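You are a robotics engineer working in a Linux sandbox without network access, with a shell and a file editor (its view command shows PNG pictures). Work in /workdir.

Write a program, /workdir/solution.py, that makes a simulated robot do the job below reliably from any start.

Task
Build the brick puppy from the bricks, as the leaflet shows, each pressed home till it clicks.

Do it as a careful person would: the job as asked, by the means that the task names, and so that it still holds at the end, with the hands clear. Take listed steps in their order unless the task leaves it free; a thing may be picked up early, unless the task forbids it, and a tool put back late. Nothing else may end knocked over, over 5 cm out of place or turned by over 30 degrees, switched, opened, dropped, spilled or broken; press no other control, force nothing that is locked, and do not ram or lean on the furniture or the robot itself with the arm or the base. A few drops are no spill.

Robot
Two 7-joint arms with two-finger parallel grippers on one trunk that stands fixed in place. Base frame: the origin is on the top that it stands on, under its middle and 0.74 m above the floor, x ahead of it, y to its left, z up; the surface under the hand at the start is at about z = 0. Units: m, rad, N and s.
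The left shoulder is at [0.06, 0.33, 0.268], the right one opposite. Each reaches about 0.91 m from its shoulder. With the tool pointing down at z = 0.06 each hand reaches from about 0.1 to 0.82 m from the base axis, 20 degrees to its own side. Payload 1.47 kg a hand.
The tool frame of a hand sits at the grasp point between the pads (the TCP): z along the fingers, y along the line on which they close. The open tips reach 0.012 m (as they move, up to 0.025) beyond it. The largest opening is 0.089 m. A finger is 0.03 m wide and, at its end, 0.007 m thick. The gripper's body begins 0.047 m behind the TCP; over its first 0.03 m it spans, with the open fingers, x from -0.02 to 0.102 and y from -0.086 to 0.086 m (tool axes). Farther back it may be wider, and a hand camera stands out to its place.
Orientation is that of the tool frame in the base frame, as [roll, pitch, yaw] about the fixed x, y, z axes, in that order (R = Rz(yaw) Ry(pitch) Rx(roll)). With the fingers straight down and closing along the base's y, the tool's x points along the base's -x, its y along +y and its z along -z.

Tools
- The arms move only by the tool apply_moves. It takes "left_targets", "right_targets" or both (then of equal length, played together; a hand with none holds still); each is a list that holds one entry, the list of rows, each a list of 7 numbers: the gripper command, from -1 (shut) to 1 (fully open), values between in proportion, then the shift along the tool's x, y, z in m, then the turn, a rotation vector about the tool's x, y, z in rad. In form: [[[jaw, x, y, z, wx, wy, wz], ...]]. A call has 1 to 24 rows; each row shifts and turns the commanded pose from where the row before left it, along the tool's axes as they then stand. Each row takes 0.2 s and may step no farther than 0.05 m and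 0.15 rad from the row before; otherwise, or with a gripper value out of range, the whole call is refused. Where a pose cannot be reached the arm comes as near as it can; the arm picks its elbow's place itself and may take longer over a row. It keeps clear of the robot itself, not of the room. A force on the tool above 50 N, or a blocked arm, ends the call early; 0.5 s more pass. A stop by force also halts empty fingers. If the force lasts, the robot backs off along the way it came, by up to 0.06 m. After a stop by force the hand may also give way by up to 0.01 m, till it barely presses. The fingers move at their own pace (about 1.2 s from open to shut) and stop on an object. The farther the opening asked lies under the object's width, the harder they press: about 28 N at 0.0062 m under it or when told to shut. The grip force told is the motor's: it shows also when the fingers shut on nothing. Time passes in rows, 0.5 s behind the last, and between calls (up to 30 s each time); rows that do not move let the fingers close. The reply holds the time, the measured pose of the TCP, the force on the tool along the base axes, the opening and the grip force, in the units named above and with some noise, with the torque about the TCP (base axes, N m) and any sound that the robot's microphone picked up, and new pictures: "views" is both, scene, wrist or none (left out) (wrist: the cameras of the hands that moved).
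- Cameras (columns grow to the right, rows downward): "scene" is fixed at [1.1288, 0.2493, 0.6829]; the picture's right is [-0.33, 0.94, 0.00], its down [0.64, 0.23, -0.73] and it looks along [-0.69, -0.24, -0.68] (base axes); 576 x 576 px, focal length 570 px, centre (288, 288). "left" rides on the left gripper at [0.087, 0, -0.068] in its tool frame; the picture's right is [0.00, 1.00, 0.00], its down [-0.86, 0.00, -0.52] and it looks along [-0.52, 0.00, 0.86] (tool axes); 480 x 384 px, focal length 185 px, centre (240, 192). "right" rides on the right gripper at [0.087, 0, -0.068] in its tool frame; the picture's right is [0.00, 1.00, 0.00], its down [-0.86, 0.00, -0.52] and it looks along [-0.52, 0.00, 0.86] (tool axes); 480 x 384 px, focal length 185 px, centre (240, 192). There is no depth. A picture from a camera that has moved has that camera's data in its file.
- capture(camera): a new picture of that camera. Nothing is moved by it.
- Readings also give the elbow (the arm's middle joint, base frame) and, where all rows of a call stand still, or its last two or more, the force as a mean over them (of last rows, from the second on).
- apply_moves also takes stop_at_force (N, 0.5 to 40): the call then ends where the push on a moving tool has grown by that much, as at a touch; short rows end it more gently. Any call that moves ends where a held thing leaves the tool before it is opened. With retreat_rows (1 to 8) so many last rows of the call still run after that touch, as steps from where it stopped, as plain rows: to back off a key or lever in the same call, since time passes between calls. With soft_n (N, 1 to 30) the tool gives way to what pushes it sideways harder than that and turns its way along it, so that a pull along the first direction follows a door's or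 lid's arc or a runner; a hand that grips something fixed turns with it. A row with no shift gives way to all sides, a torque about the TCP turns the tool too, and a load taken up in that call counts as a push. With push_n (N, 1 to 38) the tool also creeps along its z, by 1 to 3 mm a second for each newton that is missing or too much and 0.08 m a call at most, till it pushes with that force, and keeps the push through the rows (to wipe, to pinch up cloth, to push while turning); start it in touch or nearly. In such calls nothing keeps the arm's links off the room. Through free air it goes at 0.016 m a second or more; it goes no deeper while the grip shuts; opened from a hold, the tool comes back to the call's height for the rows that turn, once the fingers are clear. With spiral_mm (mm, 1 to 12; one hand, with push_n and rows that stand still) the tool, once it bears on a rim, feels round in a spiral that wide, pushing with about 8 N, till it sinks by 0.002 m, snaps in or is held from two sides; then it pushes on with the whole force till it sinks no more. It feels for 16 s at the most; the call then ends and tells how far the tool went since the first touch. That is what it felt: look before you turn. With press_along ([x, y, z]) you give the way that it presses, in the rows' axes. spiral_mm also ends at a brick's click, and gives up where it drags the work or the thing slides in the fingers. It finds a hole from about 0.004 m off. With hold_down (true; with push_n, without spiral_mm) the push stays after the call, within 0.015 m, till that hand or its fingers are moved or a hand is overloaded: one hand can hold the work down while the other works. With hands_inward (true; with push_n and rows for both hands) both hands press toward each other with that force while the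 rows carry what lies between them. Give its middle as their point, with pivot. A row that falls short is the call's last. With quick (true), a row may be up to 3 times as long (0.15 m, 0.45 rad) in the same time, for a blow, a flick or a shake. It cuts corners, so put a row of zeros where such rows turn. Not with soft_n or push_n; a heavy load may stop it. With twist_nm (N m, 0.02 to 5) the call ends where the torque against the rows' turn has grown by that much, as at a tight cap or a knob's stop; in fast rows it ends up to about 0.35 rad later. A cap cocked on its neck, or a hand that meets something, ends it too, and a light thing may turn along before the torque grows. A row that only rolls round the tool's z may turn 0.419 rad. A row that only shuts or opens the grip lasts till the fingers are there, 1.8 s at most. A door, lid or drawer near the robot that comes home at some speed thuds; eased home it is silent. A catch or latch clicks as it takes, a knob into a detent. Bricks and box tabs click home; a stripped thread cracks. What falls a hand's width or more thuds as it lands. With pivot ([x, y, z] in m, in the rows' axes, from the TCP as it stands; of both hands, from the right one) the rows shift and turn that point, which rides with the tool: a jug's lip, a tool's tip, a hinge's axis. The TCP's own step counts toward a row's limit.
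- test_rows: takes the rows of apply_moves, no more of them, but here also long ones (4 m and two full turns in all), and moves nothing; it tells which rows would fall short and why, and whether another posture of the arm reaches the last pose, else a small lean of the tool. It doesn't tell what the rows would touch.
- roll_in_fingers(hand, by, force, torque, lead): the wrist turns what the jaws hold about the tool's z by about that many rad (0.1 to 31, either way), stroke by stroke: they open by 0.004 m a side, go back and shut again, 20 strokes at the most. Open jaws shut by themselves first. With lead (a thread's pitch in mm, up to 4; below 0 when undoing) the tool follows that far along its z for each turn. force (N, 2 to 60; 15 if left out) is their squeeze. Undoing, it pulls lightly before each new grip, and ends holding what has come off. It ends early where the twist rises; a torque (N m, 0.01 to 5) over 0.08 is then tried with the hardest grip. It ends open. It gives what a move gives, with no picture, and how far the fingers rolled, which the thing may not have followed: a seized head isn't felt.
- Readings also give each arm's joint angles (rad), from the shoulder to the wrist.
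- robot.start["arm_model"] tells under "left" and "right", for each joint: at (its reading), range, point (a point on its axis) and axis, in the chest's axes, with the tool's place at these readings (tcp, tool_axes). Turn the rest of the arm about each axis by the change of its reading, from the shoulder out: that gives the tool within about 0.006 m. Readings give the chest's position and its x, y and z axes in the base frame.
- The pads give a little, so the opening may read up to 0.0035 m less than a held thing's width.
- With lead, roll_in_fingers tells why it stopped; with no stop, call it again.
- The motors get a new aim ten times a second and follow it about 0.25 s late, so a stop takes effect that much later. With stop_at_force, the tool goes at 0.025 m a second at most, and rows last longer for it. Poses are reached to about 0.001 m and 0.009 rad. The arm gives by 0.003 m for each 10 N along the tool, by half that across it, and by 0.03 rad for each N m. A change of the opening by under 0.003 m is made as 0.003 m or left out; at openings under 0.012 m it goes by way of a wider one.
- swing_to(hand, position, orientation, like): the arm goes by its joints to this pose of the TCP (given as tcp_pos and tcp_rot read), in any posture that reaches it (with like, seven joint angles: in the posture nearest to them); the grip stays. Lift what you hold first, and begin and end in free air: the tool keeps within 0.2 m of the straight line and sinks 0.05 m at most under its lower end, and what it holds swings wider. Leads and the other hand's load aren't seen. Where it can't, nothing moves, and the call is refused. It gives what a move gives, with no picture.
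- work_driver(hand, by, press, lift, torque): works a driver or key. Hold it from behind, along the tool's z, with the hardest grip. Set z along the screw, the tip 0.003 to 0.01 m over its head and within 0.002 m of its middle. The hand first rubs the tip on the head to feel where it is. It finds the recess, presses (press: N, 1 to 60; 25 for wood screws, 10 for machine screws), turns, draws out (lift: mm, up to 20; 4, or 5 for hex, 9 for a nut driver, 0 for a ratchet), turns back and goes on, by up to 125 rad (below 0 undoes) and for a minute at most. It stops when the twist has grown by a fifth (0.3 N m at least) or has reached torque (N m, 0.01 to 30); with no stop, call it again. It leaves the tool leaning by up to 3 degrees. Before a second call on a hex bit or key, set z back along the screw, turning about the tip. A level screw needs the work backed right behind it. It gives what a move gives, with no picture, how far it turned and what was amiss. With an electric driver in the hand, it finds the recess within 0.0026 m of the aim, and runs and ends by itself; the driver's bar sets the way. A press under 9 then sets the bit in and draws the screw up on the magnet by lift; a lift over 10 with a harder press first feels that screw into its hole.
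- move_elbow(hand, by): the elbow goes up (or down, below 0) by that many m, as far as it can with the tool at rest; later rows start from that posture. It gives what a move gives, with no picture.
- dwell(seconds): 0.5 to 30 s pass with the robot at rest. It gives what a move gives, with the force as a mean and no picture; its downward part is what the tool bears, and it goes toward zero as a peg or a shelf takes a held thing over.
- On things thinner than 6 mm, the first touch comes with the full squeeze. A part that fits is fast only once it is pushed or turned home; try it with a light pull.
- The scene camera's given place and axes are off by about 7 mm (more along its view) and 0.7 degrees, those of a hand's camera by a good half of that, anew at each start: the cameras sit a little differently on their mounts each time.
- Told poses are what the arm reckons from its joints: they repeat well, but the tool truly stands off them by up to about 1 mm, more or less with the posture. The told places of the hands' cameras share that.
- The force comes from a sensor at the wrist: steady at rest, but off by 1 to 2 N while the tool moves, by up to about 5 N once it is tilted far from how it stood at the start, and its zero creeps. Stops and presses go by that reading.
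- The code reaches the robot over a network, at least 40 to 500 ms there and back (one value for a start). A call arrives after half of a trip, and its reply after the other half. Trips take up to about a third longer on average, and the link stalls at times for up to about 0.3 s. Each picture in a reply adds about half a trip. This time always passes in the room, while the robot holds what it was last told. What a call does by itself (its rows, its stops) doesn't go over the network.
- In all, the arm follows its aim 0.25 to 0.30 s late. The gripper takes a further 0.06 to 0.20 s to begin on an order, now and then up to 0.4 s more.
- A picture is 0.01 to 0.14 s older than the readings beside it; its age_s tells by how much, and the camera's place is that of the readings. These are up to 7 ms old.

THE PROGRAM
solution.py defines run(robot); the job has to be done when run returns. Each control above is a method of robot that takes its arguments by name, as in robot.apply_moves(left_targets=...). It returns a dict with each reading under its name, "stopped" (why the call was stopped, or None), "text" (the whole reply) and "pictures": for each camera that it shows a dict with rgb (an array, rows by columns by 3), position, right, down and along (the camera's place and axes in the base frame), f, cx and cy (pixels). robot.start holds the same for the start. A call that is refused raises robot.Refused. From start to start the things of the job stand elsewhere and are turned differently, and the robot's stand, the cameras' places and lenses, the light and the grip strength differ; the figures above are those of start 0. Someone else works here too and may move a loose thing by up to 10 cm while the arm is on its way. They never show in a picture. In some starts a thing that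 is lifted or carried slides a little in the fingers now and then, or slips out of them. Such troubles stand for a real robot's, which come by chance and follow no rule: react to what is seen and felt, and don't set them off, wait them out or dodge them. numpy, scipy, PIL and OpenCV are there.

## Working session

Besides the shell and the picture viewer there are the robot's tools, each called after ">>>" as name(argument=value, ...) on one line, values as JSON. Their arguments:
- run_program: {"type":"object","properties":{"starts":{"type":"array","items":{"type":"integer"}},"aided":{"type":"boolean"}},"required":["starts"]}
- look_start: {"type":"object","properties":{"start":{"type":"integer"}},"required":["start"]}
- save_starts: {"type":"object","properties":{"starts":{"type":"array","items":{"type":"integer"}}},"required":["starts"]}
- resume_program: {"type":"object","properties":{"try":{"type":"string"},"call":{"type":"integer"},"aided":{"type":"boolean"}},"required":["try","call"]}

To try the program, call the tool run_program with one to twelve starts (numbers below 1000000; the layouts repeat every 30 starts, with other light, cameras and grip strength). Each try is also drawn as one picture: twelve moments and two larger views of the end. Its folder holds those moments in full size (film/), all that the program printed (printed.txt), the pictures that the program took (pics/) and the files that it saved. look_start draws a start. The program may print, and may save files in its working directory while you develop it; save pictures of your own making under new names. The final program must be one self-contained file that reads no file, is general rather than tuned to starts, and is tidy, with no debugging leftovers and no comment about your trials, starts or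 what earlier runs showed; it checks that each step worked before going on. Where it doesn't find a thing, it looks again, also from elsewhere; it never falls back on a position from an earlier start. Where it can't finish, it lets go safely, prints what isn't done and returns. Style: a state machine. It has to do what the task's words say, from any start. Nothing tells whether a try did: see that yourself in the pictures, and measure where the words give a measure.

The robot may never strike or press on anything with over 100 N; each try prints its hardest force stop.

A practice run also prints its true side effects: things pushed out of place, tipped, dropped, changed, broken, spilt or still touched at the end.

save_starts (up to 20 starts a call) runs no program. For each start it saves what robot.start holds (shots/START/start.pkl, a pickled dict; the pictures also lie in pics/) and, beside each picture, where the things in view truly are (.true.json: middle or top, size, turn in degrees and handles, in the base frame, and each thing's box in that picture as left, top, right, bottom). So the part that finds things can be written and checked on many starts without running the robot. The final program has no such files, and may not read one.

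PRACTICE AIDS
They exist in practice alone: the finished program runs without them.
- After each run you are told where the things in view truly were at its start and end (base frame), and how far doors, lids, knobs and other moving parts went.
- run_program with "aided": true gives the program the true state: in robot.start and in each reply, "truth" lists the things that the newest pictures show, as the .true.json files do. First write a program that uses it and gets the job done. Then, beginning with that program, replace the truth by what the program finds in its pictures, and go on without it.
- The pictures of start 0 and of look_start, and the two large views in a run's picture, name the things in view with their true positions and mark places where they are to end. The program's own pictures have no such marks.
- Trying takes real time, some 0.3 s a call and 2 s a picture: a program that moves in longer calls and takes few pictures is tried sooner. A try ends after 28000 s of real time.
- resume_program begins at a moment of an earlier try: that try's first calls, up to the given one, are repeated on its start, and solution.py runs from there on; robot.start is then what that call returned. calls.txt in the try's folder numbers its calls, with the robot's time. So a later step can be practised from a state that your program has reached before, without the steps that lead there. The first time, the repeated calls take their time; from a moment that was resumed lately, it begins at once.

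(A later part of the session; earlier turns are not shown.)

```bash
cd /workdir; cat src/d_fit.py
```

```text
# ----------------------------------------------------------------------------------------------
# Fitting the parts' edges to pictures
# ----------------------------------------------------------------------------------------------

EDGE_SPACING = 0.002
RIM_POINTS = 16
EDGE_SPREAD = 1.8           # px; wide, since the errors of neighbouring points go together
FINE_REACHES = (3, 3, 2, 2, 1.5, 1.5)
OUTLINE_REACHES = (24, 16, 10, 6, 4)
OUTER, INNER, RIM = range(3)


@cache
def part_edges(part):
    """Points on the part's edges, with their directions and the two faces that meet there."""
    edges = [(part.corners[sorted(set(a) & set(b))], (i, j))
             for (i, a), (j, b) in combinations(enumerate(part.faces), 2)]
    hollow = part.corners[part.faces[UNDERSIDE]]
    hollow = hollow - WALL * np.sign(hollow)
    edges += [(ends, (UNDERSIDE, UNDERSIDE)) for ends in zip(hollow, np.roll(hollow, 1, axis=0))]
    points, tangents, faces = [], [], []
    for ends, pair in edges:
        if len(ends) == 2:
            count = round(norm(ends[1] - ends[0]) / EDGE_SPACING)
            points.append(np.linspace(*ends, count + 1)[1:-1])
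            tangents += [(ends[1] - ends[0]) / count] * (count - 1)
            faces += [pair] * (count - 1)
    return np.vstack(points), np.array(tangents), np.array(faces)


@cache
def part_rims(part):
    """Points along the rims of the part's studs and of the tubes under it, with their directions."""
    axes = rot(2, np.arange(RIM_POINTS) * 2 * np.pi / RIM_POINTS)
    rings = [(stud + STUD_HEIGHT * Z, RIM_RADIUS) for stud in part.studs] + [(tube, TUBE_RADIUS) for tube in part.tubes]
    return (np.vstack([middle + radius * axes[:, :, 0] for middle, radius in rings]),
            np.vstack([radius * axes[:, :, 1] for _, radius in rings]) * 2 * np.pi / RIM_POINTS)


def facing_edges(part, frame, eye):
    """The edge points that the part turns to the eye, with their directions and kinds."""
    eye = apply(inverse(frame), eye)
    points, tangents, faces = part_edges(part)
    facing = (part.normals @ eye > part.offsets)[faces].sum(1)
    rays = (eye - points) / norm(eye - points)[:, None]
    to_studs = part.studs + 0.001 * Z - points[:, None]
    ahead = np.sum(to_studs * rays[:, None], axis=-1).clip(0)
    seen = (facing > 0) & (norm(to_studs - ahead[..., None] * rays[:, None]) > STUD_RADIUS).all(1)
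    rims, turns = part_rims(part)
    open_rims = np.where(rims[:, 2] > 0, eye[2] - part.full_height, -eye[2]) > 0.2 * norm(eye)
    return (apply(frame, np.vstack([points[seen], rims[open_rims]])),
            np.vstack([tangents[seen], turns[open_rims]]) @ frame[:3, :3].T,
            np.r_[np.where(facing[seen] == 1, OUTER, INNER), np.full(open_rims.sum(), RIM)])


def hides(part, frame, eye, points, margin):
    """Which of the points the part, grown by the margin, hides from the eye."""
    eye, points = apply(inverse(frame), eye), apply(inverse(frame), points)
    return entry(eye, points - eye, part.normals, part.offsets + margin) < 1


class Edges:
    """The edge points that a view shows of some bodies (part, pose), in a frame that they share.

    frame: where that frame is thought to be; clear: the pixels that may be used;
    hiders: other bodies, with their poses in the base frame.
    """

    def __init__(self, view, frame, bodies, clear, hiders=()):
        self.view, self.image, eye = view, view.smooth, apply(inverse(frame), view.eye)
        found = [facing_edges(part, place, eye) for part, place in bodies]
        self.body = np.repeat(np.arange(len(bodies)), [len(points) for points, _, _ in found])
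        self.points, self.tangents, self.kind = map(np.concatenate, zip(*found))
        self.keep(lookup(clear, self.pixels(frame)) > 0.99)
        for part, place in hiders:
            self.keep(~hides(part, inverse(frame) @ place, eye, self.points, 0.002))
        for part, place in bodies:
            self.keep(~hides(part, place, eye, self.points, -0.0003))

    def keep(self, which):
        self.points, self.tangents = self.points[which], self.tangents[which]
        self.kind, self.body = self.kind[which], self.body[which]

    def outline(self, mask):
        """The first body's outer edges alone, to be matched with the border of a mask."""
        other = copy(self)
        other.image = cv2.GaussianBlur(np.float32(mask), (0, 0), 1.2)[..., None].repeat(3, -1)
        other.keep((self.body == 0) & (self.kind == OUTER))
        return other

    def pixels(self, frame):
        return self.view.project(apply(frame, self.points))

    def _responses(self, frame, reach):
        """How clear an edge, or a bright rim, lies across each point, at steps of half a pixel."""
        pixels = self.pixels(frame)
        along = self.view.project(apply(frame, self.points + self.tangents)) - pixels
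        lengths = norm(along).clip(1e-6)
        normals = along[:, ::-1] * [1, -1] / lengths[:, None]
        offsets = np.arange(-reach - 2, reach + 2.1, 0.5)
        colours = lookup(self.image, pixels[:, None] + offsets[:, None] * normals[:, None], np.nan)
        light = colours.mean(-1)
        steps = norm((colours[:, 4:-2] - colours[:, 2:-4]) @ SHADOWS_DAMPED)
        ridges = (light[:, 3:-3] - (light[:, :-6] + light[:, 6:]) / 2).clip(0)
        response = np.where(self.kind[:, None] == RIM, ridges, steps) / faintest(light.mean(1, keepdims=True))
        return pixels, normals, lengths, np.nan_to_num(response)

    def match(self, frame, reach):
        """The nearest clear edge across each point: its pixel, its normal and how sure it is."""
        pixels, normals, _, response = self._responses(frame, reach)
        before, here, after = response[:, :-2], response[:, 1:-1], response[:, 2:]
        offsets = np.arange(-reach, reach + 0.1, 0.5)
        merit = here * (here >= np.maximum(before, after)) * np.exp(-(offsets / reach) ** 2)
        best = np.arange(len(pixels)), merit.argmax(1)
        bend = (2 * here - before - after)[best].clip(1e-6)
        offset = offsets[best[1]] + (0.25 * (after - before)[best] / bend).clip(-0.25, 0.25)
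        return pixels + offset[:, None] * normals, normals, sureness(merit[best])

    def support(self, frame):
        """How well the picture bears out each point (0 to 1), and the px of edge that it stands for."""
        targets, normals, sure = self.match(frame, 2)
        miss = np.sum((targets - self.pixels(frame)) * normals, axis=1)
        return sure * np.exp(-(miss / 0.9) ** 2), self._responses(frame, 0)[2]

    def agreement(self, frame, *kinds):
        """The mean support of the points of these kinds."""
        support, lengths = self.support(frame)
        lengths = lengths * np.isin(self.kind, kinds)
        return support @ lengths / (lengths.sum() + 1)

    def merit(self, frame):
        """The length of edge that the picture bears out, less what chance would give."""
        support, lengths = self.support(frame)
        return (support - np.array([0.4, 0.15, 0.2])[self.kind]) @ lengths


def fit_edges(sightings, place, spreads, reaches=FINE_REACHES, start=0.0):
    """Finds the numbers for which the edges of the sightings lie best on those of their pictures.

    place(numbers) gives a pose for each sighting; the numbers keep near zero, by their spreads.
    """
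    spreads = np.asarray(spreads, float)
    numbers = np.zeros(len(spreads)) + start
    for reach in reaches:
        matches = [edges.match(frame, reach) for edges, frame in zip(sightings, place(numbers))]
        targets, normals, sure = map(np.concatenate, zip(*matches))

        def misses(numbers):
            pixels = [edges.pixels(frame) for edges, frame in zip(sightings, place(numbers))]
            return np.sum((np.vstack(pixels) - targets) * normals, axis=1)

        miss = misses(numbers)
        slopes = np.array([misses(numbers + nudge) - miss for nudge in np.diag(0.01 * spreads)]) / 0.01
        step = np.zeros(len(spreads))
        for _ in range(4):
            weights = sure / (EDGE_SPREAD * (1 + ((miss + step @ slopes) / (0.35 * reach)) ** 2)) ** 2
            step = -np.linalg.solve(slopes * weights @ slopes.T + np.eye(len(spreads)),
                                    slopes * weights @ miss + numbers / spreads)
        numbers = numbers + step * spreads
    return numbers


# ----------------------------------------------------------------------------------------------
# Finding parts without knowing where they are
# ----------------------------------------------------------------------------------------------

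# A colour is judged by log(red / green), log(green / blue) and log(red) of the warmest pixels and
# by log(red) of the darkest. Each has a mean and a spread. Glare draws the first three to GLARE.
COLOURS = {
    'white': ((0.06, 0.02, 0.33, -0.3), (0.04, 0.06, 0.2, 0.45)),
    'beige': ((0.15, 0.29, 0.33, -0.6), (0.04, 0.06, 0.2, 0.5)),
    'orange': ((0.75, 0.75, 0.3, -0.6), (0.14, 0.25, 0.2, 0.45)),
    'red': ((1.65, 0.08, 0.05, -0.55), (0.25, 0.07, 0.22, 0.45)),
    'brown': ((0.52, 0.42, -0.7, -1.6), (0.12, 0.15, 0.27, 0.6)),
    'black': ((0.04, 0.06, -1.85, -2.4), (0.05, 0.06, 0.45, 0.45)),
}
GLARE = np.array([(0.08, -0.02, 0.2), (0.04, 0.04, 0.35)])


def silhouette(view, part, frame):
    pixels = view.project(apply(frame, part.hull))
    mask = np.zeros(view.shape, np.uint8)
    if pixels.min() > -5000:
        cv2.fillConvexPoly(mask, cv2.convexHull(np.int32(pixels * 16)), 1, shift=4)
    return mask > 0


def colour_costs(view, mask):
    """How badly each colour suits the pixels inside the mask."""
    pixels = view.smooth[~grown(~mask, 1)]
    if len(pixels) < 5:
        return dict.fromkeys(COLOURS, 0.0)
    warmth = pixels[:, 0] - pixels[:, 2]
    red, green, blue = np.log(pixels[warmth >= np.percentile(warmth, 60)].mean(0) + 0.05)
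    seen = red - green, green - blue, red, np.log(np.percentile(pixels[:, 0], 8) + 0.05)
    costs = []
    for glare in np.arange(0, 1, 0.15):
        colours = np.array(list(COLOURS.values()))
        colours[..., :3] += glare * (GLARE - colours[..., :3])
        misses = (seen - colours[:, 0]) / colours[:, 1]
        costs.append(4 * np.log1p(np.sum(misses ** 2, axis=1) / 6) + 2.5 * glare)
    return dict(zip(COLOURS, np.min(costs, axis=0)))


def share_seen(view, clear, part, frame):
    """The share of a part's edges that lie in the clear pixels of a view."""
    return lookup(clear, view.project(apply(frame, part_edges(part)[0]))).mean()


class Patch:
    """A square of a level surface, drawn from above as a view shows it.

    evidence: for each pixel, from -1 (bare surface) to 1 (covered by what is looked for).
    """

    def __init__(self, view, evidence, middle, half, cell):
        self.view, self.middle, self.cell = view, middle, cell
        steps = np.arange(-round(half / cell), round(half / cell) + 1) * cell
        pixels = view.project(middle + np.stack(np.meshgrid(steps, steps, [0]), axis=-1)[:, :, 0])
        colours = lookup(view.smooth, pixels)
        down, right = np.gradient(colours @ SHADOWS_DAMPED, axis=(0, 1))
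        doubled = np.sum((right + 1j * down) ** 2, axis=-1) / (2 * faintest(colours.mean(-1))) ** 2
        doubled *= (lookup(~grown(~view.clear, 2), pixels) > 0.99) / (1 + abs(doubled))
        self.image = np.float32(np.dstack([lookup(evidence, pixels), doubled.real, doubled.imag]))

    def cast(self, offsets):
        """The cells in which points are seen; both are counted from the middle."""
        eye = self.view.eye - self.middle
        return (eye + (offsets - eye) * eye[2] / (eye[2] - offsets[:, 2:]))[:, :2] / self.cell

    def scores(self, offsets, edge_weight):
        """Slides the outline of some points over the patch. Gives its scores, and where it is unmoved."""
        cast = self.cast(offsets)
        corner = np.floor(cast.min(0)) - 1
        if np.ptp(cast, axis=0).max() > len(self.image) - 5:
            return np.zeros((1, 1)), corner
        polygon = cv2.approxPolyDP(cv2.convexHull(np.int32((cast - corner) * 16)), 8, True)[:, 0]
        kernel = np.zeros((*np.int32(cast.max(0) - corner + 3)[::-1], 3), np.float32)
        cv2.fillConvexPoly(kernel, polygon, (1, 0, 0), shift=4)
        for a, b in zip(polygon, np.roll(polygon, 1, axis=0)):
            doubled = -edge_weight * np.exp(2j * np.arctan2(*(b - a)[::-1]))
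            cv2.line(kernel, a.tolist(), b.tolist(), (0.5, doubled.real, doubled.imag), shift=4)
        return cv2.matchTemplate(self.image, kernel, cv2.TM_CCORR), corner + len(self.image) // 2

    def best_places(self, part, edge_weight, turn):
        """The scores and poses of the upright part at the yaws that suit it best."""
        tries, scale = [], self.cell * (1 - part.middle[2] / self.view.eye[2])
        for yaw in np.arange(0, part.period - 0.01, turn):
            scores, unmoved = self.scores(part.hull @ rot(2, -yaw), edge_weight)
            _, score, _, at = cv2.minMaxLoc(scores)
            tries.append((score, flat(*self.middle[:2] + (at - unmoved) * scale, yaw)))
        scores = np.array([score for score, _ in tries])
        peaks = (scores >= np.roll(scores, 1)) & (scores >= np.roll(scores, -1)) & (scores > 0)
        return [tries[i] for i in np.argsort(-scores) if peaks[i]][:4]


@dataclass(eq=False)
class Fit:
    """A part fitted to a picture, or to several."""
    part: Part
    pose: np.ndarray
    merit: float
    outer: float            # the support of its outline
    mask: np.ndarray = None


def has_colour(view, fit):
    costs = colour_costs(view, fit.mask)
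    return costs[fit.part.colour] < min(costs.values()) + 5


def area_merit(view, evidence, mask, frame):
    """The evidence inside a part's outline, in the units of the merit of edges."""
    return evidence[mask].sum() * norm(frame[:3, 3] - view.eye) / view.f / 0.01


def fit_upright(view, part, frame, evidence, clear):
    """Fits a part that stands on the table near this pose."""
    edges = Edges(view, frame, [(part, np.eye(4))], clear)
    frame = frame @ flat(*fit_edges([edges], lambda x: [frame @ flat(*x)], (0.004, 0.004, 0.15), (3, 2, 2, 1.5)))
    mask = silhouette(view, part, frame)
    return Fit(part, frame, edges.merit(frame) + area_merit(view, evidence, mask, frame),
               edges.agreement(frame, OUTER), mask)


def fit_blob(view, evidence, clear, blob, parts):
    """For each of these parts that may explain the blob, its best fit."""
    ground = view.on_level(np.argwhere(blob)[:, ::-1], 0.008)
    middle = ground.mean(0) - 0.008 * Z
    patch = Patch(view, np.where(grown(blob, 4), evidence, evidence.clip(max=0)), middle,
                  min(norm(ground - middle).max(), 0.08) + 0.055, 0.002)
    shapes = {part.shape: part for part in parts}
    places = {shape: patch.best_places(part, 2.5, np.radians(10)) for shape, part in shapes.items()}
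    top = max((score for found in places.values() for score, _ in found), default=0)
    fits = {shape: [fit_upright(view, shapes[shape], frame, evidence, clear)
                    for score, frame in found if score > 0.7 * top] for shape, found in places.items()}
    return [replace(max(fits[part.shape], key=lambda fit: fit.merit), part=part)
            for part in parts if fits[part.shape]]


# ----------------------------------------------------------------------------------------------
# Finding a part that lies anyhow
# ----------------------------------------------------------------------------------------------

UPRIGHT_SPREADS = np.array([0.003, 0.003, 0.0003, 0.003, 0.003, 0.1])
ANYHOW_SPREADS = np.array([0.005, 0.005, 0.005, 0.2, 0.2, 0.2])
INSPECTED = 0.11            # how far from its middle a place is inspected


def likeness(view, colour):
    """For each pixel, from 0 to 1, how well it suits a thing of this colour, lit or shaded."""
    red, green, blue = np.moveaxis(np.log(view.smooth + 0.05), -1, 0)
    (redder, greener, bright, _), spreads = COLOURS[colour]
    paint = np.exp(bright - np.cumsum([0, redder, greener])) - 0.05
    misses = []
    for light, glare in product((0.3, 0.55, 1.0), (0, 0.1)):
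        r, g, b = np.log(light * paint * TABLE_COLOUR ** (0.3 - 0.3 * light) + glare + 0.05)
        misses.append(((red - green - r + g) / (spreads[0] + 0.06)) ** 2 + ((red - r) / 0.4) ** 2
                      + ((green - blue - g + b) / (spreads[1] + 0.04)) ** 2)
    return np.interp(np.min(misses, axis=0), (2, 5), (1, 0))


def lattice(halves, step):
    """Points at even steps in a box round the origin."""
    steps = [np.arange(-round(half / step), round(half / step) + 1) * step for half in halves]
    return np.stack(np.meshgrid(*steps, indexing='ij'), axis=-1)


def all_turns(part):
    """Rotations that cover, about 0.3 rad apart, all the ways in which the part can be turned."""
    count = np.arange(150)[:, None]
    bearing, tilt = 2.4 * count, np.arccos(1 - 2 * count / count.max())
    spins = np.arange(0, part.period - 0.01, QUARTER / 5)
    return (rot(2, bearing) @ rot(1, tilt) @ rot(2, spins - bearing)).reshape(-1, 3, 3)


def resting_cost(part, frame):
    """Grows where the part would be sunk in the table, or float between it and the plate's top."""
    low = apply(frame, part.hull)[:, 2].min()
    return np.interp(low, (-0.006, -0.0015, 0.0015, 0.0035, 0.0055), (300, 0, 0, 100, 0))


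class Inspection:
    """Views of a place from several sides, searched for a part of some colour.

    tops: the pixels of each view that show the table top, or what lies on it.
    """

    def __init__(self, views, tops, colour):
        self.views, self.colour, self.bodies = views, colour, []
        self.likenesses = [{name: top * likeness(view, name) for name in COLOURS} for view, top in zip(views, tops)]
        self.evidences = [top * np.where(view.green, -1, np.minimum(view.foreign, likenesses[colour]))
                          for view, top, likenesses in zip(views, tops, self.likenesses)]

    def pass_over(self, part, frame):
        """Where this body is seen, only a colour other than its own speaks for the part looked for."""
        for view, evidence, likenesses in zip(self.views, self.evidences, self.likenesses):
            mask = grown(silhouette(view, part, frame), 1)
            evidence[mask] = (likenesses[self.colour] - likenesses[part.colour])[mask].clip(0)

    def explain(self, part, frame):
        """Adds a known body; the lower ones come first."""
        self.bodies.append((part, frame))
        if part is not BASE:
            self.pass_over(part, frame)

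    def fit(self, part, frame, spreads, reaches=FINE_REACHES):
        """Fits the part to all views at once; each may be a little off."""
        middle = frame @ pose(part.middle)
        sightings = [Edges(view, middle, [(part, pose(-part.middle))], view.clear, self.bodies) for view in self.views]

        def place(x):
            return [shifted(middle @ twist(x[:6]), np.r_[own, 0]) for own in x[6:].reshape(-1, 2)]

        numbers = fit_edges(sightings, place, np.r_[spreads, np.full(2 * len(sightings), 0.0005)], reaches)
        frame = middle @ twist(numbers[:6]) @ pose(-part.middle)
        merit, outers = -resting_cost(part, frame), []
        for edges, evidence, moved in zip(sightings, self.evidences, place(numbers)):
            merit += edges.merit(moved) + area_merit(edges.view, evidence, silhouette(edges.view, part, frame), frame)
            if np.sum(edges.kind == OUTER) > 25:
                outers.append(edges.agreement(moved, OUTER))
        return Fit(part, frame, merit, np.mean(outers) * (len(outers) > 1) if outers else 0.0)

    def has_colour(self, fit):
        costs = [colour_costs(view, view.clear & silhouette(view, fit.part, fit.pose)) for view in self.views]
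        return np.median([cost[fit.part.colour] - min(cost.values()) for cost in costs]) < 3

    def _densest(self, part, near, top):
        """The point, up to that height, that the views agree most to lie inside the part."""
        points = near * [1, 1, 0] + top / 2 * Z + lattice((INSPECTED, INSPECTED, top / 2), 0.004)
        votes = np.sort([lookup(evidence, view.project(points))
                         for view, evidence in zip(self.views, self.evidences)], axis=0)
        density = gaussian_filter(votes[:-1].mean(0).clip(0), 2, mode='constant')
        return points.reshape(-1, 3)[density.argmax()] if density.max() > 0.08 else None

    def search(self, part, near, top):
        """The best fit of the part, turned anyhow, near the point and up to that height; or None."""
        middle = self._densest(part, near, top)
        if middle is None:
            return None
        patches = [Patch(view, evidence, middle, 0.085, 0.002) for view, evidence in zip(self.views, self.evidences)]
        shifts = lattice([0.016] * 3, 0.002).reshape(-1, 3)
        casts, tries = [patch.cast(shifts) for patch in patches], []
        for turn in all_turns(part):
            offsets = (part.hull - part.middle) @ turn.T
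            total = -1e3 * (middle[2] + shifts[:, 2] + offsets[:, 2].min() < -0.003)
            for patch, cast in zip(patches, casts):
                scores, unmoved = patch.scores(offsets, 2.5)
                total += lookup(scores, cast + unmoved)
            tries.append((total.max(), pose(middle + shifts[total.argmax()], turn) @ pose(-part.middle)))
        starts = []
        for _, frame in sorted(tries, key=lambda pair: -pair[0])[:200]:
            if len(starts) < 20 and all(np.trace(start[:3, :3].T @ twin[:3, :3]) < 2.8
                                        for twin in part.alike(frame) for start in starts):
                starts.append(frame)
        fits = sorted((self.fit(part, frame, ANYHOW_SPREADS, (8, 6, 4, 3)) for frame in starts),
                      key=lambda fit: -fit.merit)
        flipped = [fits[0].pose @ pose(part.middle, rot(axis, np.pi)) @ pose(-part.middle) for axis in range(3)]
        return max((self.fit(part, frame, ANYHOW_SPREADS, (8, 6, 4) + FINE_REACHES)
                    for frame in [fit.pose for fit in fits[:5]] + flipped), key=lambda fit: fit.merit)
```

```bash
cd /workdir; cat src/a_model.py; cat dev/trace.py dev/wrap.py; cat dev/refused.py
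```

```text
"""Builds the brick puppy of the leaflet on its base plate.

The job is a state machine (class Job, at the end). It rests on a model of the parts, a motion
planner for the two arms, and camera code that fits the part models to the pictures.
Poses are 4 x 4 matrices in the base frame; units are m, rad and N.
"""
from copy import copy
from dataclasses import dataclass, field, replace
from enum import Enum, auto
from functools import cache
from itertools import combinations, product

import cv2
import numpy as np
from scipy.ndimage import gaussian_filter
from scipy.sparse.csgraph import dijkstra
from scipy.spatial import ConvexHull
from scipy.spatial.distance import cdist
from scipy.spatial.transform import Rotation

# ----------------------------------------------------------------------------------------------
# Geometry
# ----------------------------------------------------------------------------------------------

X, Y, Z = np.eye(3)
QUARTER = np.pi / 2


def rot(axis, angle):
    """Rotation matrices about the x (0), y (1) or z (2) axis, for one angle or an array."""
    angle = np.asarray(angle, float)
    i, j = (axis + 1) % 3, (axis + 2) % 3
    m = np.zeros(angle.shape + (3, 3))
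    m[..., axis, axis] = 1
    m[..., i, i] = m[..., j, j] = np.cos(angle)
    m[..., j, i] = np.sin(angle)
    m[..., i, j] = -np.sin(angle)
    return m


def pose(position=(0, 0, 0), rotation=np.eye(3)):
    m = np.eye(4)
    m[:3, :3], m[:3, 3] = rotation, position
    return m


def flat(x, y, yaw, z=0.0):
    return pose((x, y, z), rot(2, yaw))


def twist(six):
    """The pose made of a shift and a rotation vector."""
    return pose(six[:3], Rotation.from_rotvec(six[3:]).as_matrix())


def shifted(frame, by):
    return pose(by) @ frame


def inverse(frame):
    return pose(-frame[:3, :3].T @ frame[:3, 3], frame[:3, :3].T)


def apply(frame, points):
    return np.asarray(points) @ frame[:3, :3].T + frame[:3, 3]


def yaw_of(frame):
    return np.arctan2(frame[1, 0], frame[0, 0])


def wrap(angle, period=2 * np.pi):
    return (angle + period / 2) % period - period / 2


def turn_between(a, b):
    """The rotation vector from pose a to pose b, in the axes of a."""
    return Rotation.from_matrix(a[:3, :3].T @ b[:3, :3]).as_rotvec()


def apart(a, b):
    """The distance between two poses, seen from above."""
    return np.linalg.norm(a[:2, 3] - b[:2, 3])


def tilt_of(frame):
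    return np.arccos(np.clip(frame[2, 2], -1, 1))


def norm(vectors):
    return np.linalg.norm(vectors, axis=-1)


# ----------------------------------------------------------------------------------------------
# The parts and the leaflet's steps
# ----------------------------------------------------------------------------------------------

PITCH = 0.016
PLAY = 0.0003
BRICK_HEIGHT = 0.0192
PLATE_HEIGHT = 0.0064
STUD_HEIGHT = 0.0042
STUD_RADIUS = 0.0047
RIM_RADIUS = 0.0038
TUBE_RADIUS = 0.0055
WALL = 0.003
UNDERSIDE = 2               # its number among a part's faces
SLOPE_LIP = 0.0064


class Part:
    """A kind of part. Its origin is the middle of its underside; a slope falls toward +x."""

    def __init__(self, name, colour, columns, rows, height, top='studs'):
        self.name, self.colour, self.height, self.top = name, colour, height, top
        a, b = (columns * PITCH - PLAY) / 2, (rows * PITCH - PLAY) / 2
        self.half = np.array([a, b])
        if top == 'slope':
            profile = [(-a, 0), (a, 0), (a, SLOPE_LIP), (0, height), (-a, height)]
        else:
            profile = [(-a, 0), (a, 0), (a, height), (-a, height)]
        n = len(profile)
        self.corners = np.array([(x, y, z) for y in (-b, b) for x, z in profile])
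        self.faces = [list(range(n)), list(range(2 * n - 1, n - 1, -1))]
        self.faces += [[i, i + n, (i + 1) % n + n, (i + 1) % n] for i in range(n)]
        normals = np.array([np.cross(*np.diff(self.corners[f[:3]], axis=0)) for f in self.faces])
        self.normals = normals / norm(normals)[:, None]
        self.offsets = np.sum(self.normals * self.corners[[f[0] for f in self.faces]], axis=1)
        studded = {'studs': columns, 'slope': 1, 'smooth': 0}[top]
        self.studs = np.array([((i - (columns - 1) / 2) * PITCH, (j - (rows - 1) / 2) * PITCH,
                                height) for i in range(studded) for j in range(rows)]).reshape(-1, 3)
        self.tubes = np.outer(np.arange(1, columns) - columns / 2, PITCH * X)
        self.full_height = height + (STUD_HEIGHT if studded else 0)
        stud_tops = self.studs[:, None] + STUD_HEIGHT * Z + rot(2, np.arange(8) * np.pi / 4) @ X * STUD_RADIUS
        points = np.vstack([self.corners, stud_tops.reshape(-1, 3)])
        self.hull = points[ConvexHull(points).vertices]
        self.middle = np.array([0, 0, height / 2])
        self.shape = columns, rows, height, top
        self.period = 2 * np.pi if top == 'slope' else QUARTER if columns == rows else np.pi

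    def alike(self, frame):
        """The poses in which the part looks just as it does in this one."""
        return [frame @ flat(0, 0, a) for a in np.arange(0, 2 * np.pi - 0.1, self.period)]

    def matches(self, a, b):
        """Whether the part lies much the same in two poses."""
        return norm(a[:3, 3] - b[:3, 3]) < 0.0025 and any(norm(turn_between(a, twin)) < 0.08 for twin in self.alike(b))

    def box(self, frame):
        """An upright box round the part: its pose and half sizes."""
        points = apply(frame, self.hull)
        level = frame[:3, np.argmin(abs(frame[2, :3]))]
        axes = flat(0, 0, np.arctan2(level[1], level[0]))
        local = points @ axes[:3, :3]
        return axes @ pose((local.max(0) + local.min(0)) / 2), np.ptp(local, axis=0) / 2


BASE = Part('base plate', 'green', 12, 6, PLATE_HEIGHT)
WHITE = Part('white 2x2 brick', 'white', 2, 2, BRICK_HEIGHT)
ORANGE = Part('orange 2x2 brick', 'orange', 2, 2, BRICK_HEIGHT)
BROWN2 = Part('brown 2x2 brick', 'brown', 2, 2, BRICK_HEIGHT)
BROWN3 = Part('brown 2x3 brick', 'brown', 3, 2, BRICK_HEIGHT)
BROWN4 = Part('brown 2x4 brick', 'brown', 4, 2, BRICK_HEIGHT)
BLACK4 = Part('black 2x4 brick', 'black', 4, 2, BRICK_HEIGHT)
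TAIL = Part('white slope', 'white', 2, 2, BRICK_HEIGHT, 'slope')
SNOUT = Part('beige slope', 'beige', 2, 2, BRICK_HEIGHT, 'slope')
COLLAR = Part('red 2x2 plate', 'red', 2, 2, PLATE_HEIGHT)
TILE = Part('brown tile', 'brown', 2, 2, PLATE_HEIGHT, 'smooth')
PARTS = (WHITE, ORANGE, BROWN2, BROWN3, BROWN4, BLACK4, TAIL, SNOUT, COLLAR, TILE)


@dataclass(eq=False)
class Step:
    """One part of a leaflet step. All parts sit on the plate's long middle line."""
    number: int
    part: Part
    column: float           # its middle, in studs from the plate's tail end
    level: int              # its underside, in plate heights over the table
    yaw: float = 0.0
    grip_shift: float = 0.0  # along the part, to keep the fingers off a wider neighbour
    slant: float = 0.0      # of the push along the plate, to lead it into the leg under the part

    @property
    def place(self):
        return flat((self.column - 6) * PITCH, 0, self.yaw, self.level * PLATE_HEIGHT)

    @property
    def top(self):
        return self.level * PLATE_HEIGHT + self.part.full_height

    @property
    def length(self):
        """How far the part reaches along the plate to either side of its middle, in studs."""
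        return self.part.half[int(self.yaw != 0)] / PITCH

    def covers(self, column, margin):
        """Whether the part comes within so many studs of the column."""
        return abs(column - self.column) < self.length + margin


LEAFLET_STEPS = (
    Step(2, WHITE, 3, 1), Step(2, WHITE, 7, 1), Step(2, ORANGE, 10, 1),
    Step(3, BROWN3, 3.5, 4), Step(3, BROWN3, 6.5, 4),
    Step(4, WHITE, 5, 7),
    Step(5, BROWN2, 3, 7), Step(5, BROWN2, 7, 7),
    Step(6, TAIL, 3, 10), Step(6, COLLAR, 7, 10),
    Step(7, BROWN4, 7, 11),
    Step(8, BLACK4, 6, 14, yaw=QUARTER, slant=0.12), Step(8, SNOUT, 8, 14, grip_shift=0.003, slant=-0.12),
    Step(9, TILE, 6, 17, slant=0.12),
)
BRIDGE = LEAFLET_STEPS[5]   # the brick that joins the front and the back

# The leaflet leans back on a stand. Its origin is the middle of its lower edge; +y is behind it.
LEAFLET_HALF_WIDTH = 0.21
LEAFLET_TOP = np.array([0.135, 0.265])
LEAFLET_DEPTH = 0.193

# ---- development: state trace ----
_SEATS = []


def _enter(self, state):
    n = len(self.world.built)
    note('STATE', state.name, n, LEAFLET_STEPS[n].part.name if n < 14 else '', 'cpu %.0f' % _time.process_time(),
         ('RELAY lean %.2f' % self.plan.lean) if state is State.GRASP and self.plan.stopover else '')
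    if state is State.CHECK and self.holding and _BIAS:
        goal = self.measure()
        if goal is not None:
            note('BIAS', n, self.arm.hand, ((inverse(self.arm.tool) @ goal)[:3, 3] * 1000).round(2), (turn_between(self.arm.tool, goal) * 1000).round(0))
    if state is State.PRESS:
        _SEATS.append(n)
        note('GOAL', n, self.seatings, self.goal[:3, 3], 'yaw %.4f' % yaw_of(self.goal))
    try:
        return getattr(self, state.name.lower())()
    except (self.robot.Refused, ArithmeticError, ValueError, cv2.error) as error:
        print(_traceback.format_exc()[-700:])
        if state is State.FINISH:
            return self.report()
        return self.setback(f'{state.name} failed ({error})', State.RECOVER if self.world.room.walls else state)


def _setback(self, trouble, then=State.RECOVER, _old=Job.setback):
    note('SETBACK', trouble)
    print('#%d [%d] %s' % (self.robot.count, len(self.world.built), trouble))
    return _old(self, trouble, then)


def _report(self, _old=Job.report):
    print('presses', ''.join(str(min(9, _SEATS.count(n))) for n in range(14)))
    return _old(self)


def _wrapped(name, show):
    old = getattr(World, name)

    def method(self, *a):
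        result = old(self, *a)
        note('SAW', name, show(self, result, *a))
        return result
    setattr(World, name, method)


_wrapped('held', lambda w, r, view, part, grip: None if r is None else ((inverse(view.tool) @ r - grip)[:3, 3] * 1000).round(2))
_wrapped('gripped', lambda w, r, *a: None if r is None else (r[:3, 3] * 1000).round(1))
_wrapped('find_plate', lambda w, r, *a: None if r is None else (r[:3, 3], round(yaw_of(r), 4)))
_wrapped('confirm', lambda w, r, *a: r)
_wrapped('calibrate', lambda w, r, hand, views: (r, len(views), r and (w.trims[hand][:3, 3] * 1000).round(1)))
_wrapped('scan', lambda w, r, view: [(p.part.name, *p.pose[:2, 3].round(3).tolist(), round(float(tilt_of(p.pose)), 1)) for p in w.pieces if p.fresh])
_BIAS = True
Job.enter, Job.setback, Job.report = _enter, _setback, _report


def _inspect(self, views, part, near, _old=World.inspect):
    _old(self, views, part, near)
    s, robot = self.stray, self.arms[0].robot
    odd = [(t['name'], t['centre'], t['yaw'], t['tilt']) for t in (getattr(robot, 'last', {}).get('truth') or [])
           if 'leaflet' not in t['name'] and t.get('tilt', 0) > 3]
    note('INSPECTED', len(views), part.name, near.round(3), 'stray', s and (apply(s.pose, s.part.full_height / 2 * Z).round(3), round(np.degrees(yaw_of(s.pose))), round(np.degrees(tilt_of(s.pose)))), 'true', odd)


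World.inspect = _inspect


# ---- development wrapper (not part of the final program) ----
import pickle as _pickle, time as _time, traceback as _traceback
np.set_printoptions(precision=4, suppress=True, linewidth=160)
_LOG = []


def note(*a):
    text = ' '.join(map(str, a))
    _LOG.append(('note', text, None))
    with open('notes.txt', 'a') as f:
        f.write(text + '\n')


def _strip(reply):
    if not isinstance(reply, dict):
        return reply
    r = dict(reply)
    r['pictures'] = {k: {a: b for a, b in p.items() if a != 'rgb'} for k, p in (reply.get('pictures') or {}).items()}
    return r


class _Recorder:
    def __init__(self, robot):
        self._robot, self.start, self.Refused = robot, robot.start, robot.Refused
        self.last = robot.start
        self.count = 0
        _LOG.append(('start', {}, _strip(robot.start)))

    def __getattr__(self, name):
        method = getattr(self._robot, name)

        def call(**kw):
            self.count += 1
            try:
                reply = method(**kw)
            except self.Refused as e:
                _LOG.append((name, kw, str(e)))
                note('  #%d REFUSED' % self.count, name, e)
                raise
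            _LOG.append((name, kw, _strip(reply)))
            self.last = reply
            hand = kw.get('hand') or kw.get('camera') or ('left' if 'left_targets' in kw else 'right')
            extra = [l[:200] for l in reply['text'].split('\n') if not l.startswith(('time', 'left', 'right', 'chest'))]
            opts = {k: v for k, v in kw.items() if k in ('stop_at_force', 'push_n')}
            if hand + '_tcp_pos' in reply:
                note('  #%d' % self.count, name[:5], hand, reply.get('time'), opts or '', reply[hand + '_tcp_pos'], 'F', reply[hand + '_ft_force'],
                     'w', reply[hand + '_grip_width'], extra or '')
            else:
                note('  #%d' % self.count, name, hand, extra)
            return reply
        return call


_run = run


def run(robot):
    t0 = _time.time()
    try:
        _run(_Recorder(robot))
    finally:
        _pickle.dump(_LOG, open('log.pkl', 'wb'))
        print('real %.0f s, cpu %.0f s' % (_time.time() - t0, _time.process_time()))
from data import *
import glob
S=load_src(); np.set_printoptions(precision=3,suppress=True,linewidth=170)
def gaps(ch,q,w):
    m,r=ch.balls(q[None],S.tool_balls(w)); m=m[0]
    def mn(g,lo=0): g=g-r[lo:]; i=g.argmin(); return (round(1000*g[i]),i+lo)
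    o=m[S.ARM_BALLS:]; A=S.ARM_BALLS
    return dict(foot=mn(S.rod_gap(m,*S.POLE_RODS[0])),pole=mn(S.rod_gap(m,*S.POLE_RODS[1])),brk=mn(S.box_gap(m,*S.POLE_BRACKET)),
      col=mn(np.min([S.rod_gap(o,*x) for x in S.column_rods(ch.shoulder)],0),A), far=mn(np.min([S.rod_gap(m,*x) for x in S.column_rods(ch.shoulder*[1,-1,1])],0)),
      own=mn(np.min([S.norm(o-m[i])-r[i] for i in range(S.INNER_BALLS)],0),A))
ok=[]
for d in sorted(glob.glob('/workdir/runs/018*')+glob.glob('/workdir/runs/02[4-9]*')+glob.glob('/workdir/runs/0[3-9]*')):
    if not os.path.exists(d+'/log.pkl'): continue
    L=pickle.load(open(d+'/log.pkl','rb')); last=L[0][2]; n=0; seen=[]
    ch={h:S.Chain(h,last['arm_model'][h]['range']) for h in('left','right')}
    for name,kw,r in L[1:]:
        if name=='note': continue
        n+=1
        if name=='swing_to':
            h=kw['hand']; q=np.array(kw['like']); g=gaps(ch[h],q,last[h+'_grip_width'])
            if isinstance(r,str):
                if not any(abs(q-s).max()<.25 for s in seen): print(d[-8:],n,h,np.array(kw['position']),q.round(1),' '.join('%s %d/%d'%(k,*v) for k,v in g.items()),r[:22])
                seen.append(q)
            else: ok.append(g)
        if isinstance(r,dict) and 'left_grip_width' in r: last=r
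for k in ok[0]: print(k,sorted((int(g[k][0]),int(g[k][1])) for g in ok)[:14])
```

```bash
cd /workdir; cat src/c_room.py; cat dev/mock.py; ls runs | tail -15
```

```text
# ----------------------------------------------------------------------------------------------
# Pictures, and the room that they show
# ----------------------------------------------------------------------------------------------

TABLE_COLOUR = np.array([0.78, 1.0, 1.17], np.float32)
SHADOWS_DAMPED = np.eye(3) - 0.65 * np.outer(TABLE_COLOUR, TABLE_COLOUR) / (TABLE_COLOUR @ TABLE_COLOUR)
CAMERA_MOUNT = pose((0.0866, 0, -0.0677), rot(1, -0.5437) @ rot(2, QUARTER))
GRIPPER_ROW = 335
CELL = 0.005
GROUND = np.stack(np.meshgrid(np.arange(-0.9, 1.5, CELL), np.arange(-1.3, 1.3, CELL), [0.0],
                              indexing='ij'), axis=-1)[:, :, 0]


def entry(origins, directions, normals, offsets):
    """How far along each ray it enters a convex body (inf where it misses)."""
    rate = directions @ normals.T
    reach = (offsets - origins @ normals.T) / np.where(abs(rate) < 1e-9, 1e-9, rate)
    enters = np.where(rate <= -1e-9, reach, 0).max(-1)
    return np.where(enters < np.where(rate > -1e-9, reach, np.inf).min(-1), enters, np.inf)


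def lookup(image, pixels, outside=0.0):
    """The image at pixel places that may lie between pixels."""
    if not pixels.size:
        return np.zeros(pixels.shape[:-1] + image.shape[2:])
    places = pixels.reshape(-1, pixels.shape[-2], 2).astype(np.float32)
    values = cv2.remap(image.astype(np.float32, copy=False), places, None, cv2.INTER_LINEAR,
                       borderValue=(outside,) * 3)
    return values.reshape(pixels.shape[:-1] + image.shape[2:])


def faintest(light):
    """The least step in colour that counts as an edge, at this brightness."""
    return 0.015 + 0.06 * light


def sureness(response):
    return response ** 2 / (response ** 2 + 1)


def disc(radius):
    return cv2.getStructuringElement(cv2.MORPH_ELLIPSE, (2 * radius + 1,) * 2)


def grown(mask, radius):
    return cv2.dilate(mask.astype(np.uint8), disc(radius)) > 0


def patches(mask, least):
    """The connected parts of a mask that have so many pixels, the largest first."""
    count, labels, stats, _ = cv2.connectedComponentsWithStats(mask.astype(np.uint8))
    areas = stats[:, cv2.CC_STAT_AREA]
    return [labels == i for i in np.argsort(-areas) if i and areas[i] >= least]


def rectangle(points):
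    """The smallest rectangle round points on the table: its pose (x along it) and half sizes."""
    middle, size, degrees = cv2.minAreaRect(points[:, :2].astype(np.float32))
    yaw = np.radians(degrees) + (QUARTER if size[1] > size[0] else 0)
    return flat(*middle, yaw), np.array([max(size), min(size)]) / 2


def robot_balls(arms, margin):
    """Balls that cover all of the robot, with a margin."""
    balls = [arm.balls() for arm in arms]
    for start, end, radius in POLE_RODS + [rod for arm in arms for rod in column_rods(arm.chain.shoulder)]:
        count = int(norm(np.subtract(end, start)) / 0.03) + 2
        balls.append(np.linspace((*start, radius + 0.004), (*end, radius + 0.004), count))
    balls.append(np.linspace((-0.08, 0, 0.075, 0.032), (0.04, 0, 0.075, 0.032), 5))
    return np.vstack(balls) + (0, 0, 0, margin)


class View:
    """A picture, the camera that took it, and where in it the robot is in the way."""

    def __init__(self, picture, camera, trim, balls):
        self.camera, self.f = camera, picture['f']
        self.centre = np.array([picture['cx'], picture['cy']]) - 0.5
        axes = np.column_stack([picture['right'], picture['down'], picture['along']])
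        self.told = pose(picture['position'], Rotation.from_matrix(axes).as_matrix())
        self.pose = self.told @ trim
        self.tool = self.told @ inverse(CAMERA_MOUNT)
        self.shape = picture['rgb'].shape[:2]
        self.clear = ~self._covered(balls)
        self.colour = self._balanced(picture['rgb'].astype(np.float32))
        self.smooth = cv2.GaussianBlur(self.colour, (0, 0), 0.6)
        red, green, blue = np.moveaxis(self.smooth, -1, 0)
        self.blueness = (2 * blue - red - green) / (red + green + 0.2)
        self.table = (self.blueness > 0.1) & (self.blueness < 0.55) & (green > red) & (green > 0.2)
        self.green = green > 1.15 * np.maximum(red, blue) + 0.01
        self.foreign = np.maximum(np.interp(self.blueness, (0, 0.06, 0.2), (1, 0, -1)),
                                  np.interp(green, (0.12, 0.42), (1, -1))).astype(np.float32)

    @property
    def eye(self):
        return self.pose[:3, 3]

    def project(self, points):
        """The pixels at which points are seen; those behind the camera fall far outside."""
        local = (points - self.eye) @ self.pose[:3, :3]
        ahead = local[..., 2:] > 0.005
        return np.where(ahead, local[..., :2] / local[..., 2:].clip(0.005) * self.f + self.centre, -1e4)

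    def rays(self, pixels=None):
        """The unit directions in which the pixels look; of the whole picture, if none are given."""
        if pixels is None:
            pixels = np.stack(np.meshgrid(*map(np.arange, self.shape[::-1])), axis=-1)
        local = np.concatenate([(pixels - self.centre) / self.f, np.ones(pixels.shape[:-1] + (1,))], -1)
        return (local / norm(local)[..., None]) @ self.pose[:3, :3].T

    def on_level(self, pixels=None, height=0.0):
        """The points at this height that the pixels show."""
        rays = self.rays(pixels)
        return self.eye + rays * ((height - self.eye[2]) / rays[..., 2:].clip(max=-0.02))

    def _covered(self, balls):
        towards = balls[:, :3] - self.eye
        distance = norm(towards)
        outside = distance > balls[:, 3] + 0.01
        rims = np.sqrt(1 - (balls[outside, 3] / distance[outside]) ** 2)
        cosines = np.float32(self.rays()[::2, ::2]) @ np.float32(towards / distance[:, None])[outside].T
        covered = grown((cosines > rims).any(-1).repeat(2, 0).repeat(2, 1), 2)
        covered[GRIPPER_ROW:] = True
        return covered

    def _balanced(self, rgb):
        """The picture with its colour cast and brightness evened out by the table's colour."""
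        red, green, blue = np.moveaxis(cv2.blur(rgb, (3, 3)), -1, 0) + 1
        bluish = self.clear & (blue > 1.15 * red) & (blue < 2 * red) & (blue > 0.95 * green) & (red > 30)
        if bluish.sum() < 500:
            return rgb / rgb.mean()
        tint = (blue / red)[bluish]
        return rgb / np.median(rgb[bluish][tint >= np.median(tint)], axis=0) * TABLE_COLOUR


class Room:
    """The table, the walls beside it, the leaflet and whatever else stands on the table."""

    def __init__(self):
        self.table, self.leaflet, self.walls, self.clutter = None, None, [], []

    def on_table(self, points, inset=0.0):
        frame, half = self.table
        return np.all(abs(apply(inverse(frame), points)[..., :2]) < half - inset, axis=-1)

    def unhidden(self, view):
        """The pixels in which neither the robot nor the leaflet nor clutter hides the table."""
        bodies = [(frame, np.vstack([np.eye(3), -np.eye(3)]), np.tile(half, 2))
                  for frame, half in self.clutter]
        if self.leaflet is not None:
            back, up = LEAFLET_TOP / norm(LEAFLET_TOP)
            bodies.append((self.leaflet, np.array([X, -X, Y, Z, -Z, (0, -up, back)]),
                           np.array([LEAFLET_HALF_WIDTH] * 2 + [LEAFLET_DEPTH, LEAFLET_TOP[1], 0, 0])))
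        rays, clear = view.rays(), view.clear
        for frame, normals, offsets in bodies:
            hit = entry(apply(inverse(frame), view.eye), rays @ frame[:3, :3], normals, offsets + 0.006)
            clear = clear & np.isinf(hit)
        return clear

    def _votes(self, views):
        """For each cell of the ground, how many views show it, and how many show table there."""
        shown = tables = 0
        for view in views:
            pixels, clear = view.project(GROUND), self.unhidden(view)
            shown = shown + lookup(clear, pixels)
            tables = tables + lookup(clear & view.table, pixels)
        return shown, tables

    def _find_table(self, shown, tables, share):
        cells = (tables > 0.9) & (tables > share * shown)
        found = patches(cv2.morphologyEx(cells.astype(np.uint8), cv2.MORPH_OPEN, disc(3)), 4000)
        self.table = rectangle(GROUND[found[0]]) if found else None
        return bool(found)

    def _find_leaflet(self, shown, tables):
        """Looks for a long straight edge with table before it and none behind."""
        share = tables / (shown + 0.3)
        inside = self.on_table(GROUND, 0.01)
        before = np.where(inside & (shown > 0.5), share, 0.4)
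        behind = np.where(inside, 1 - share, -1)
        best = 0.0
        for yaw in yaw_of(self.table[0]) + np.radians(np.r_[-25:26, 155:206]):
            corner = flat(0, 0, yaw)
            reach = np.arange(-LEAFLET_HALF_WIDTH - 0.02, LEAFLET_HALF_WIDTH + 0.021, CELL)
            x, y = np.meshgrid(reach, reach, indexing='ij')
            along, back = np.moveaxis(apply(inverse(corner), np.stack([x, y, 0 * x], -1)), -1, 0)[:2]
            under = (abs(along) < LEAFLET_HALF_WIDTH) & (back > 0) & (back < 0.05)
            round_it = (abs(along) < LEAFLET_HALF_WIDTH + 0.02) & (back > -0.02) & (back < 0.02) & ~under
            score = sum(cv2.filter2D(image.astype(np.float32), -1, np.float32(kernel / kernel.sum()))
                        for image, kernel in ((behind, under), (before, round_it)))
            if score.max() > best:
                best, self.leaflet = score.max(), flat(*GROUND.reshape(-1, 3)[score.argmax(), :2], yaw)
        return best > 1.2

    def _find_clutter(self, views):
        """Puts a box round each deep blue thing on the table: none of the job's has that colour."""
        votes = sum(lookup(self.unhidden(view) & (view.blueness > 0.8), view.project(GROUND)) for view in views)
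        blue = cv2.morphologyEx(np.uint8((votes > 0.5) & self.on_table(GROUND)), cv2.MORPH_OPEN, disc(1))
        for cells in patches(grown(blue, 5), 400):
            frame, half = rectangle(GROUND[cells])
            self.clutter.append((shifted(frame, 0.03 * Z), np.r_[half, 0.03]))

    def read(self, views):
        """Reads the room from views all round. Tells if the table and the leaflet were found."""
        self.__init__()
        votes = self._votes(views)
        if not (self._find_table(*votes, 0.25) and self._find_leaflet(*votes)):
            return False
        shown, tables = self._votes(views)
        if not self._find_table(shown, tables, 0.5):
            return False
        frame, half = self.table
        along, across = frame[:2, 0], frame[:2, 1] * np.sign(frame[:2, 1] @ self.leaflet[:2, 1])
        self.walls = [(normal, normal @ frame[:2, 3] + reach) for normal, reach in
                      ((across, half[1]), (along, half[0] + 0.12), (-along, half[0] + 0.12))]
        self._find_clutter(views)
        return True
"""A kinematic stand-in for the robot, to exercise the planner and the state machine."""
from data import *
import time
S=load_src()
notes=[]
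S.note=lambda *a: notes.append(' '.join(map(str,a))); S._time=time
import traceback; S._traceback=traceback
exec(open('/workdir/dev/trace.py').read(),S.__dict__); S._BIAS=False
TABLES=pickle.load(open('/workdir/dev/tables.pkl','rb'))
R=S.Rotation
class Mock:
    class Refused(Exception): pass
    def __init__(s,i):
        s.start=shot(i%40 if i<40 else i%30); s.count=0; s.swings=0; s.path=0
        s.ch={h:S.Chain(h,s.start['arm_model'][h]['range']) for h in ('left','right')}
        s.q={h:np.array(s.start[h+'_joint angles']) for h in s.ch}; s.w={h:0.0888 for h in s.ch}; s.held={h:None for h in s.ch}
        s.things=[[getattr(S,NAMES[t['name']]),S.flat(*t['centre'][:2],np.radians(t['yaw']))] for t in layout(i) if t['name'] in NAMES]; s.heard=''; s.qlog=[]
        f,h,L=TABLES[i%30]; rng=np.random.default_rng(i); plate=[t for t in s.things if t[0] is S.BASE][0]
        if i>=40: s.things=[plate]
        for part in S.PARTS:
            while sum(t[0] is part for t in s.things)<sum(st.part is part for st in S.LEAFLET_STEPS):
                p=np.r_[rng.uniform(-0.06,0.86),rng.uniform(-0.7,0.74),0]; d=[S.norm(p[:2]-(0.06,y)) for y in (.33,-.33)]
                if (abs(S.apply(S.inverse(f),p)[:2])<(0.65,0.39)).all() and 0.11<min(d)<0.85 and S.norm(p)>0.095 and S.leaflet_gap(p,L)>0.04 and S.apply(S.inverse(L),p)[1]<0 and S.box_gap(p,*S.BASE.box(plate[1]))>0.04 and all(S.norm(p-t[1][:3,3])>0.06 for t in s.things) and S.norm(p-plate[1][:3,3])<0.5 and (p[0]>0.05 or S.norm(p)>0.15):
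                    s.things.append([part,S.flat(p[0],p[1],rng.uniform(-3.14,3.14))])
    def ik(s,h,T):
        q=s.q[h].copy()
        for _ in range(6):
            F=s.ch[h].tool(q); e=np.r_[T[:3,3]-F[:3,3],F[:3,:3]@S.turn_between(F,T)]
            if np.linalg.norm(e)<1e-5: break
            J=[]
            for k in range(7):
                G=s.ch[h].tool(q+1e-5*np.eye(7)[k]); J.append(np.r_[G[:3,3]-F[:3,3],F[:3,:3]@S.turn_between(F,G)]/1e-5)
            J=np.array(J).T; q=q+J.T@np.linalg.solve(J@J.T+1e-6*np.eye(6),e)
            q=q.clip(*s.ch[h].limits.T)
        s.q[h]=q
    def reply(s,stopped=None):
        r={'stopped':stopped,'text':s.heard,'pictures':{'left':1,'right':1}}; s.heard=''; s.count+=1
        for h in s.ch:
            T=s.ch[h].tool(s.q[h])
            if s.held[h]: s.held[h][0][1]=T@s.held[h][1]
            r.update({h+'_tcp_pos':T[:3,3],h+'_tcp_rot':R.from_matrix(T[:3,:3]).as_euler('xyz'),h+'_joint angles':s.q[h],h+'_ft_force':[0,0,0],h+'_ft_torque':[0,0,0],h+'_grip_width':s.w[h]})
        return r
    def move_elbow(s,hand,by): return s.reply()
    def swing_to(s,hand,position,orientation,like):
        s.swings+=1; s.q[hand]=np.array(like); return s.reply()
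    def apply_moves(s,views,stop_at_force=None,push_n=None,soft_n=None,**kw):
        h=list(kw)[0].split('_')[0]; rows=np.array(kw[h+'_targets'][0]); T=s.ch[h].tool(s.q[h])
        assert len(rows)<=24 and S.norm(rows[:,1:4]).max()<=0.05 and S.norm(rows[:,4:]).max()<=0.15, rows
        want=(rows[0,0]+1)/2*0.0888
        if s.held[h]:
            if want>s.w[h]:
                t=s.held[h][0]; s.held[h]=None; s.w[h]=want
                if S.box_gap(t[1][:3,3]*[1,1,0],*S.BASE.box([f for p,f in s.things if p is S.BASE][0]))>0.01: t[1]=S.flat(*t[1][:2,3],S.yaw_of(t[1]))
        elif want==0:
            tip=S.apply(T,(0,0,0.02)); t=min(s.things[1:] if s.things[0][0] is S.BASE else [t for t in s.things if t[0] is not S.BASE],key=lambda t:S.norm(t[1][:3,3]-tip))
            if S.norm(t[1][:3,3]-tip)<0.03: s.held[h]=(t,S.inverse(T)@t[1]); s.w[h]=np.ptp(S.apply(t[1],t[0].corners)@T[:3,1])
            else: s.w[h]=0
        else: s.w[h]=want
        if not stop_at_force and len(rows)==3 and 0.0029<rows[:,3].sum()<0.0031 and sys._getframe(4).f_code.co_name=='push':
            s.heard='heard: click'
        if sys._getframe(4).f_code.co_name=='drag_plate' and S.norm(rows[0,1:3])>0.002:
            for t in s.things:
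                if t[0] is S.BASE or t[1][2,3]>0.004: t[1]=S.shifted(t[1],T[:3,:3]@rows[:,1:4].sum(0))
            print('drag',T[:3,:3]@rows[:,1:4].sum(0))
        for k,row in enumerate(rows):
            T=T@S.twist(row[1:])
            if stop_at_force==3 and k==6: s.ik(h,T); return s.reply('stopped')
        s.ik(h,T); return s.reply()
class MockWorld(S.World):
    def look(self,arm):
        m=arm.robot; v=type('V',(),{})(); arm.picture(); v.tool=arm.tool; m.pics=getattr(m,'pics',0)+1
        v.truth=[(p,f.copy(),{'tilt':0}) for p,f in m.things]; return v
    def survey(self,views):
        f,h,L=TABLES[self.arms[0].robot.layout]; r=self.room
        back=f[:2,1]@f[:2,3]+h[1]; h=np.array([0.7,0.44]); r.table=(f,h); r.leaflet=L
        r.walls=[(f[:2,1],back-0.005),(f[:2,0],f[:2,0]@f[:2,3]+0.82),(-f[:2,0],-f[:2,0]@f[:2,3]+0.82)]
        self.scan(views[0]); return True
    def scan(self,view):
        self.find_plate(view); self.pieces=[S.Piece(p,S.shifted(f,-f[2,3]*S.Z),.1,True,False,{p:0}) for p,f,t in view.truth if p is not S.BASE and f[2,3]<0.004]
    def find_plate(self,view,hiders=()):
        f=[f for p,f,t in view.truth if p is S.BASE][0]; self.plate,self.plate_doubt=f,.1; return f
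    def inspect(self,views,part,near): self.scan(views[0])
    def calibrate(self,hand,views): self.trims[hand]=np.eye(4); return True
    def gripped(self,view,piece,frame): return S.inverse(view.tool)@self.held(view,piece.part,S.inverse(view.tool)@frame)
    def held(self,view,part,grip):
        g=view.tool@grip; near=[f for p,f,t in view.truth if p is part and S.norm(f[:3,3]-g[:3,3])<.02]
        return min(part.alike(near[0]),key=lambda f:S.norm(S.turn_between(f,g))) if near else None
    def confirm(self,view,step): return True
S.World=MockWorld
if __name__=='__main__':
    for i in map(int,sys.argv[1:]):
        notes.clear(); m=Mock(i); m.layout=i%30; t=time.time()
        job=S.Job(m); job.run()
        st=[n for n in notes if n.startswith('STATE')]
        print(i,'built',len(job.world.built),'calls',m.count,'swings',m.swings,'pics',m.pics,'cal',list(job.world.trims),'approaches',sum('APPROACH' in n for n in st),[n.split(' cpu')[0][12:]+n[-5:] for n in st if 'RELAY' in n],'%.0f s'%(time.time()-t),flush=True)
        open(f'/tmp/mock{i}.txt','w').write('\n'.join(notes))
019_start103
020_start103
021_start103
022_start103
023_start103
024_start105
024_start106
024_start107
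024_start108
024_start109
024_start110
024_start111
024_start112
024_start113
024_start114
```

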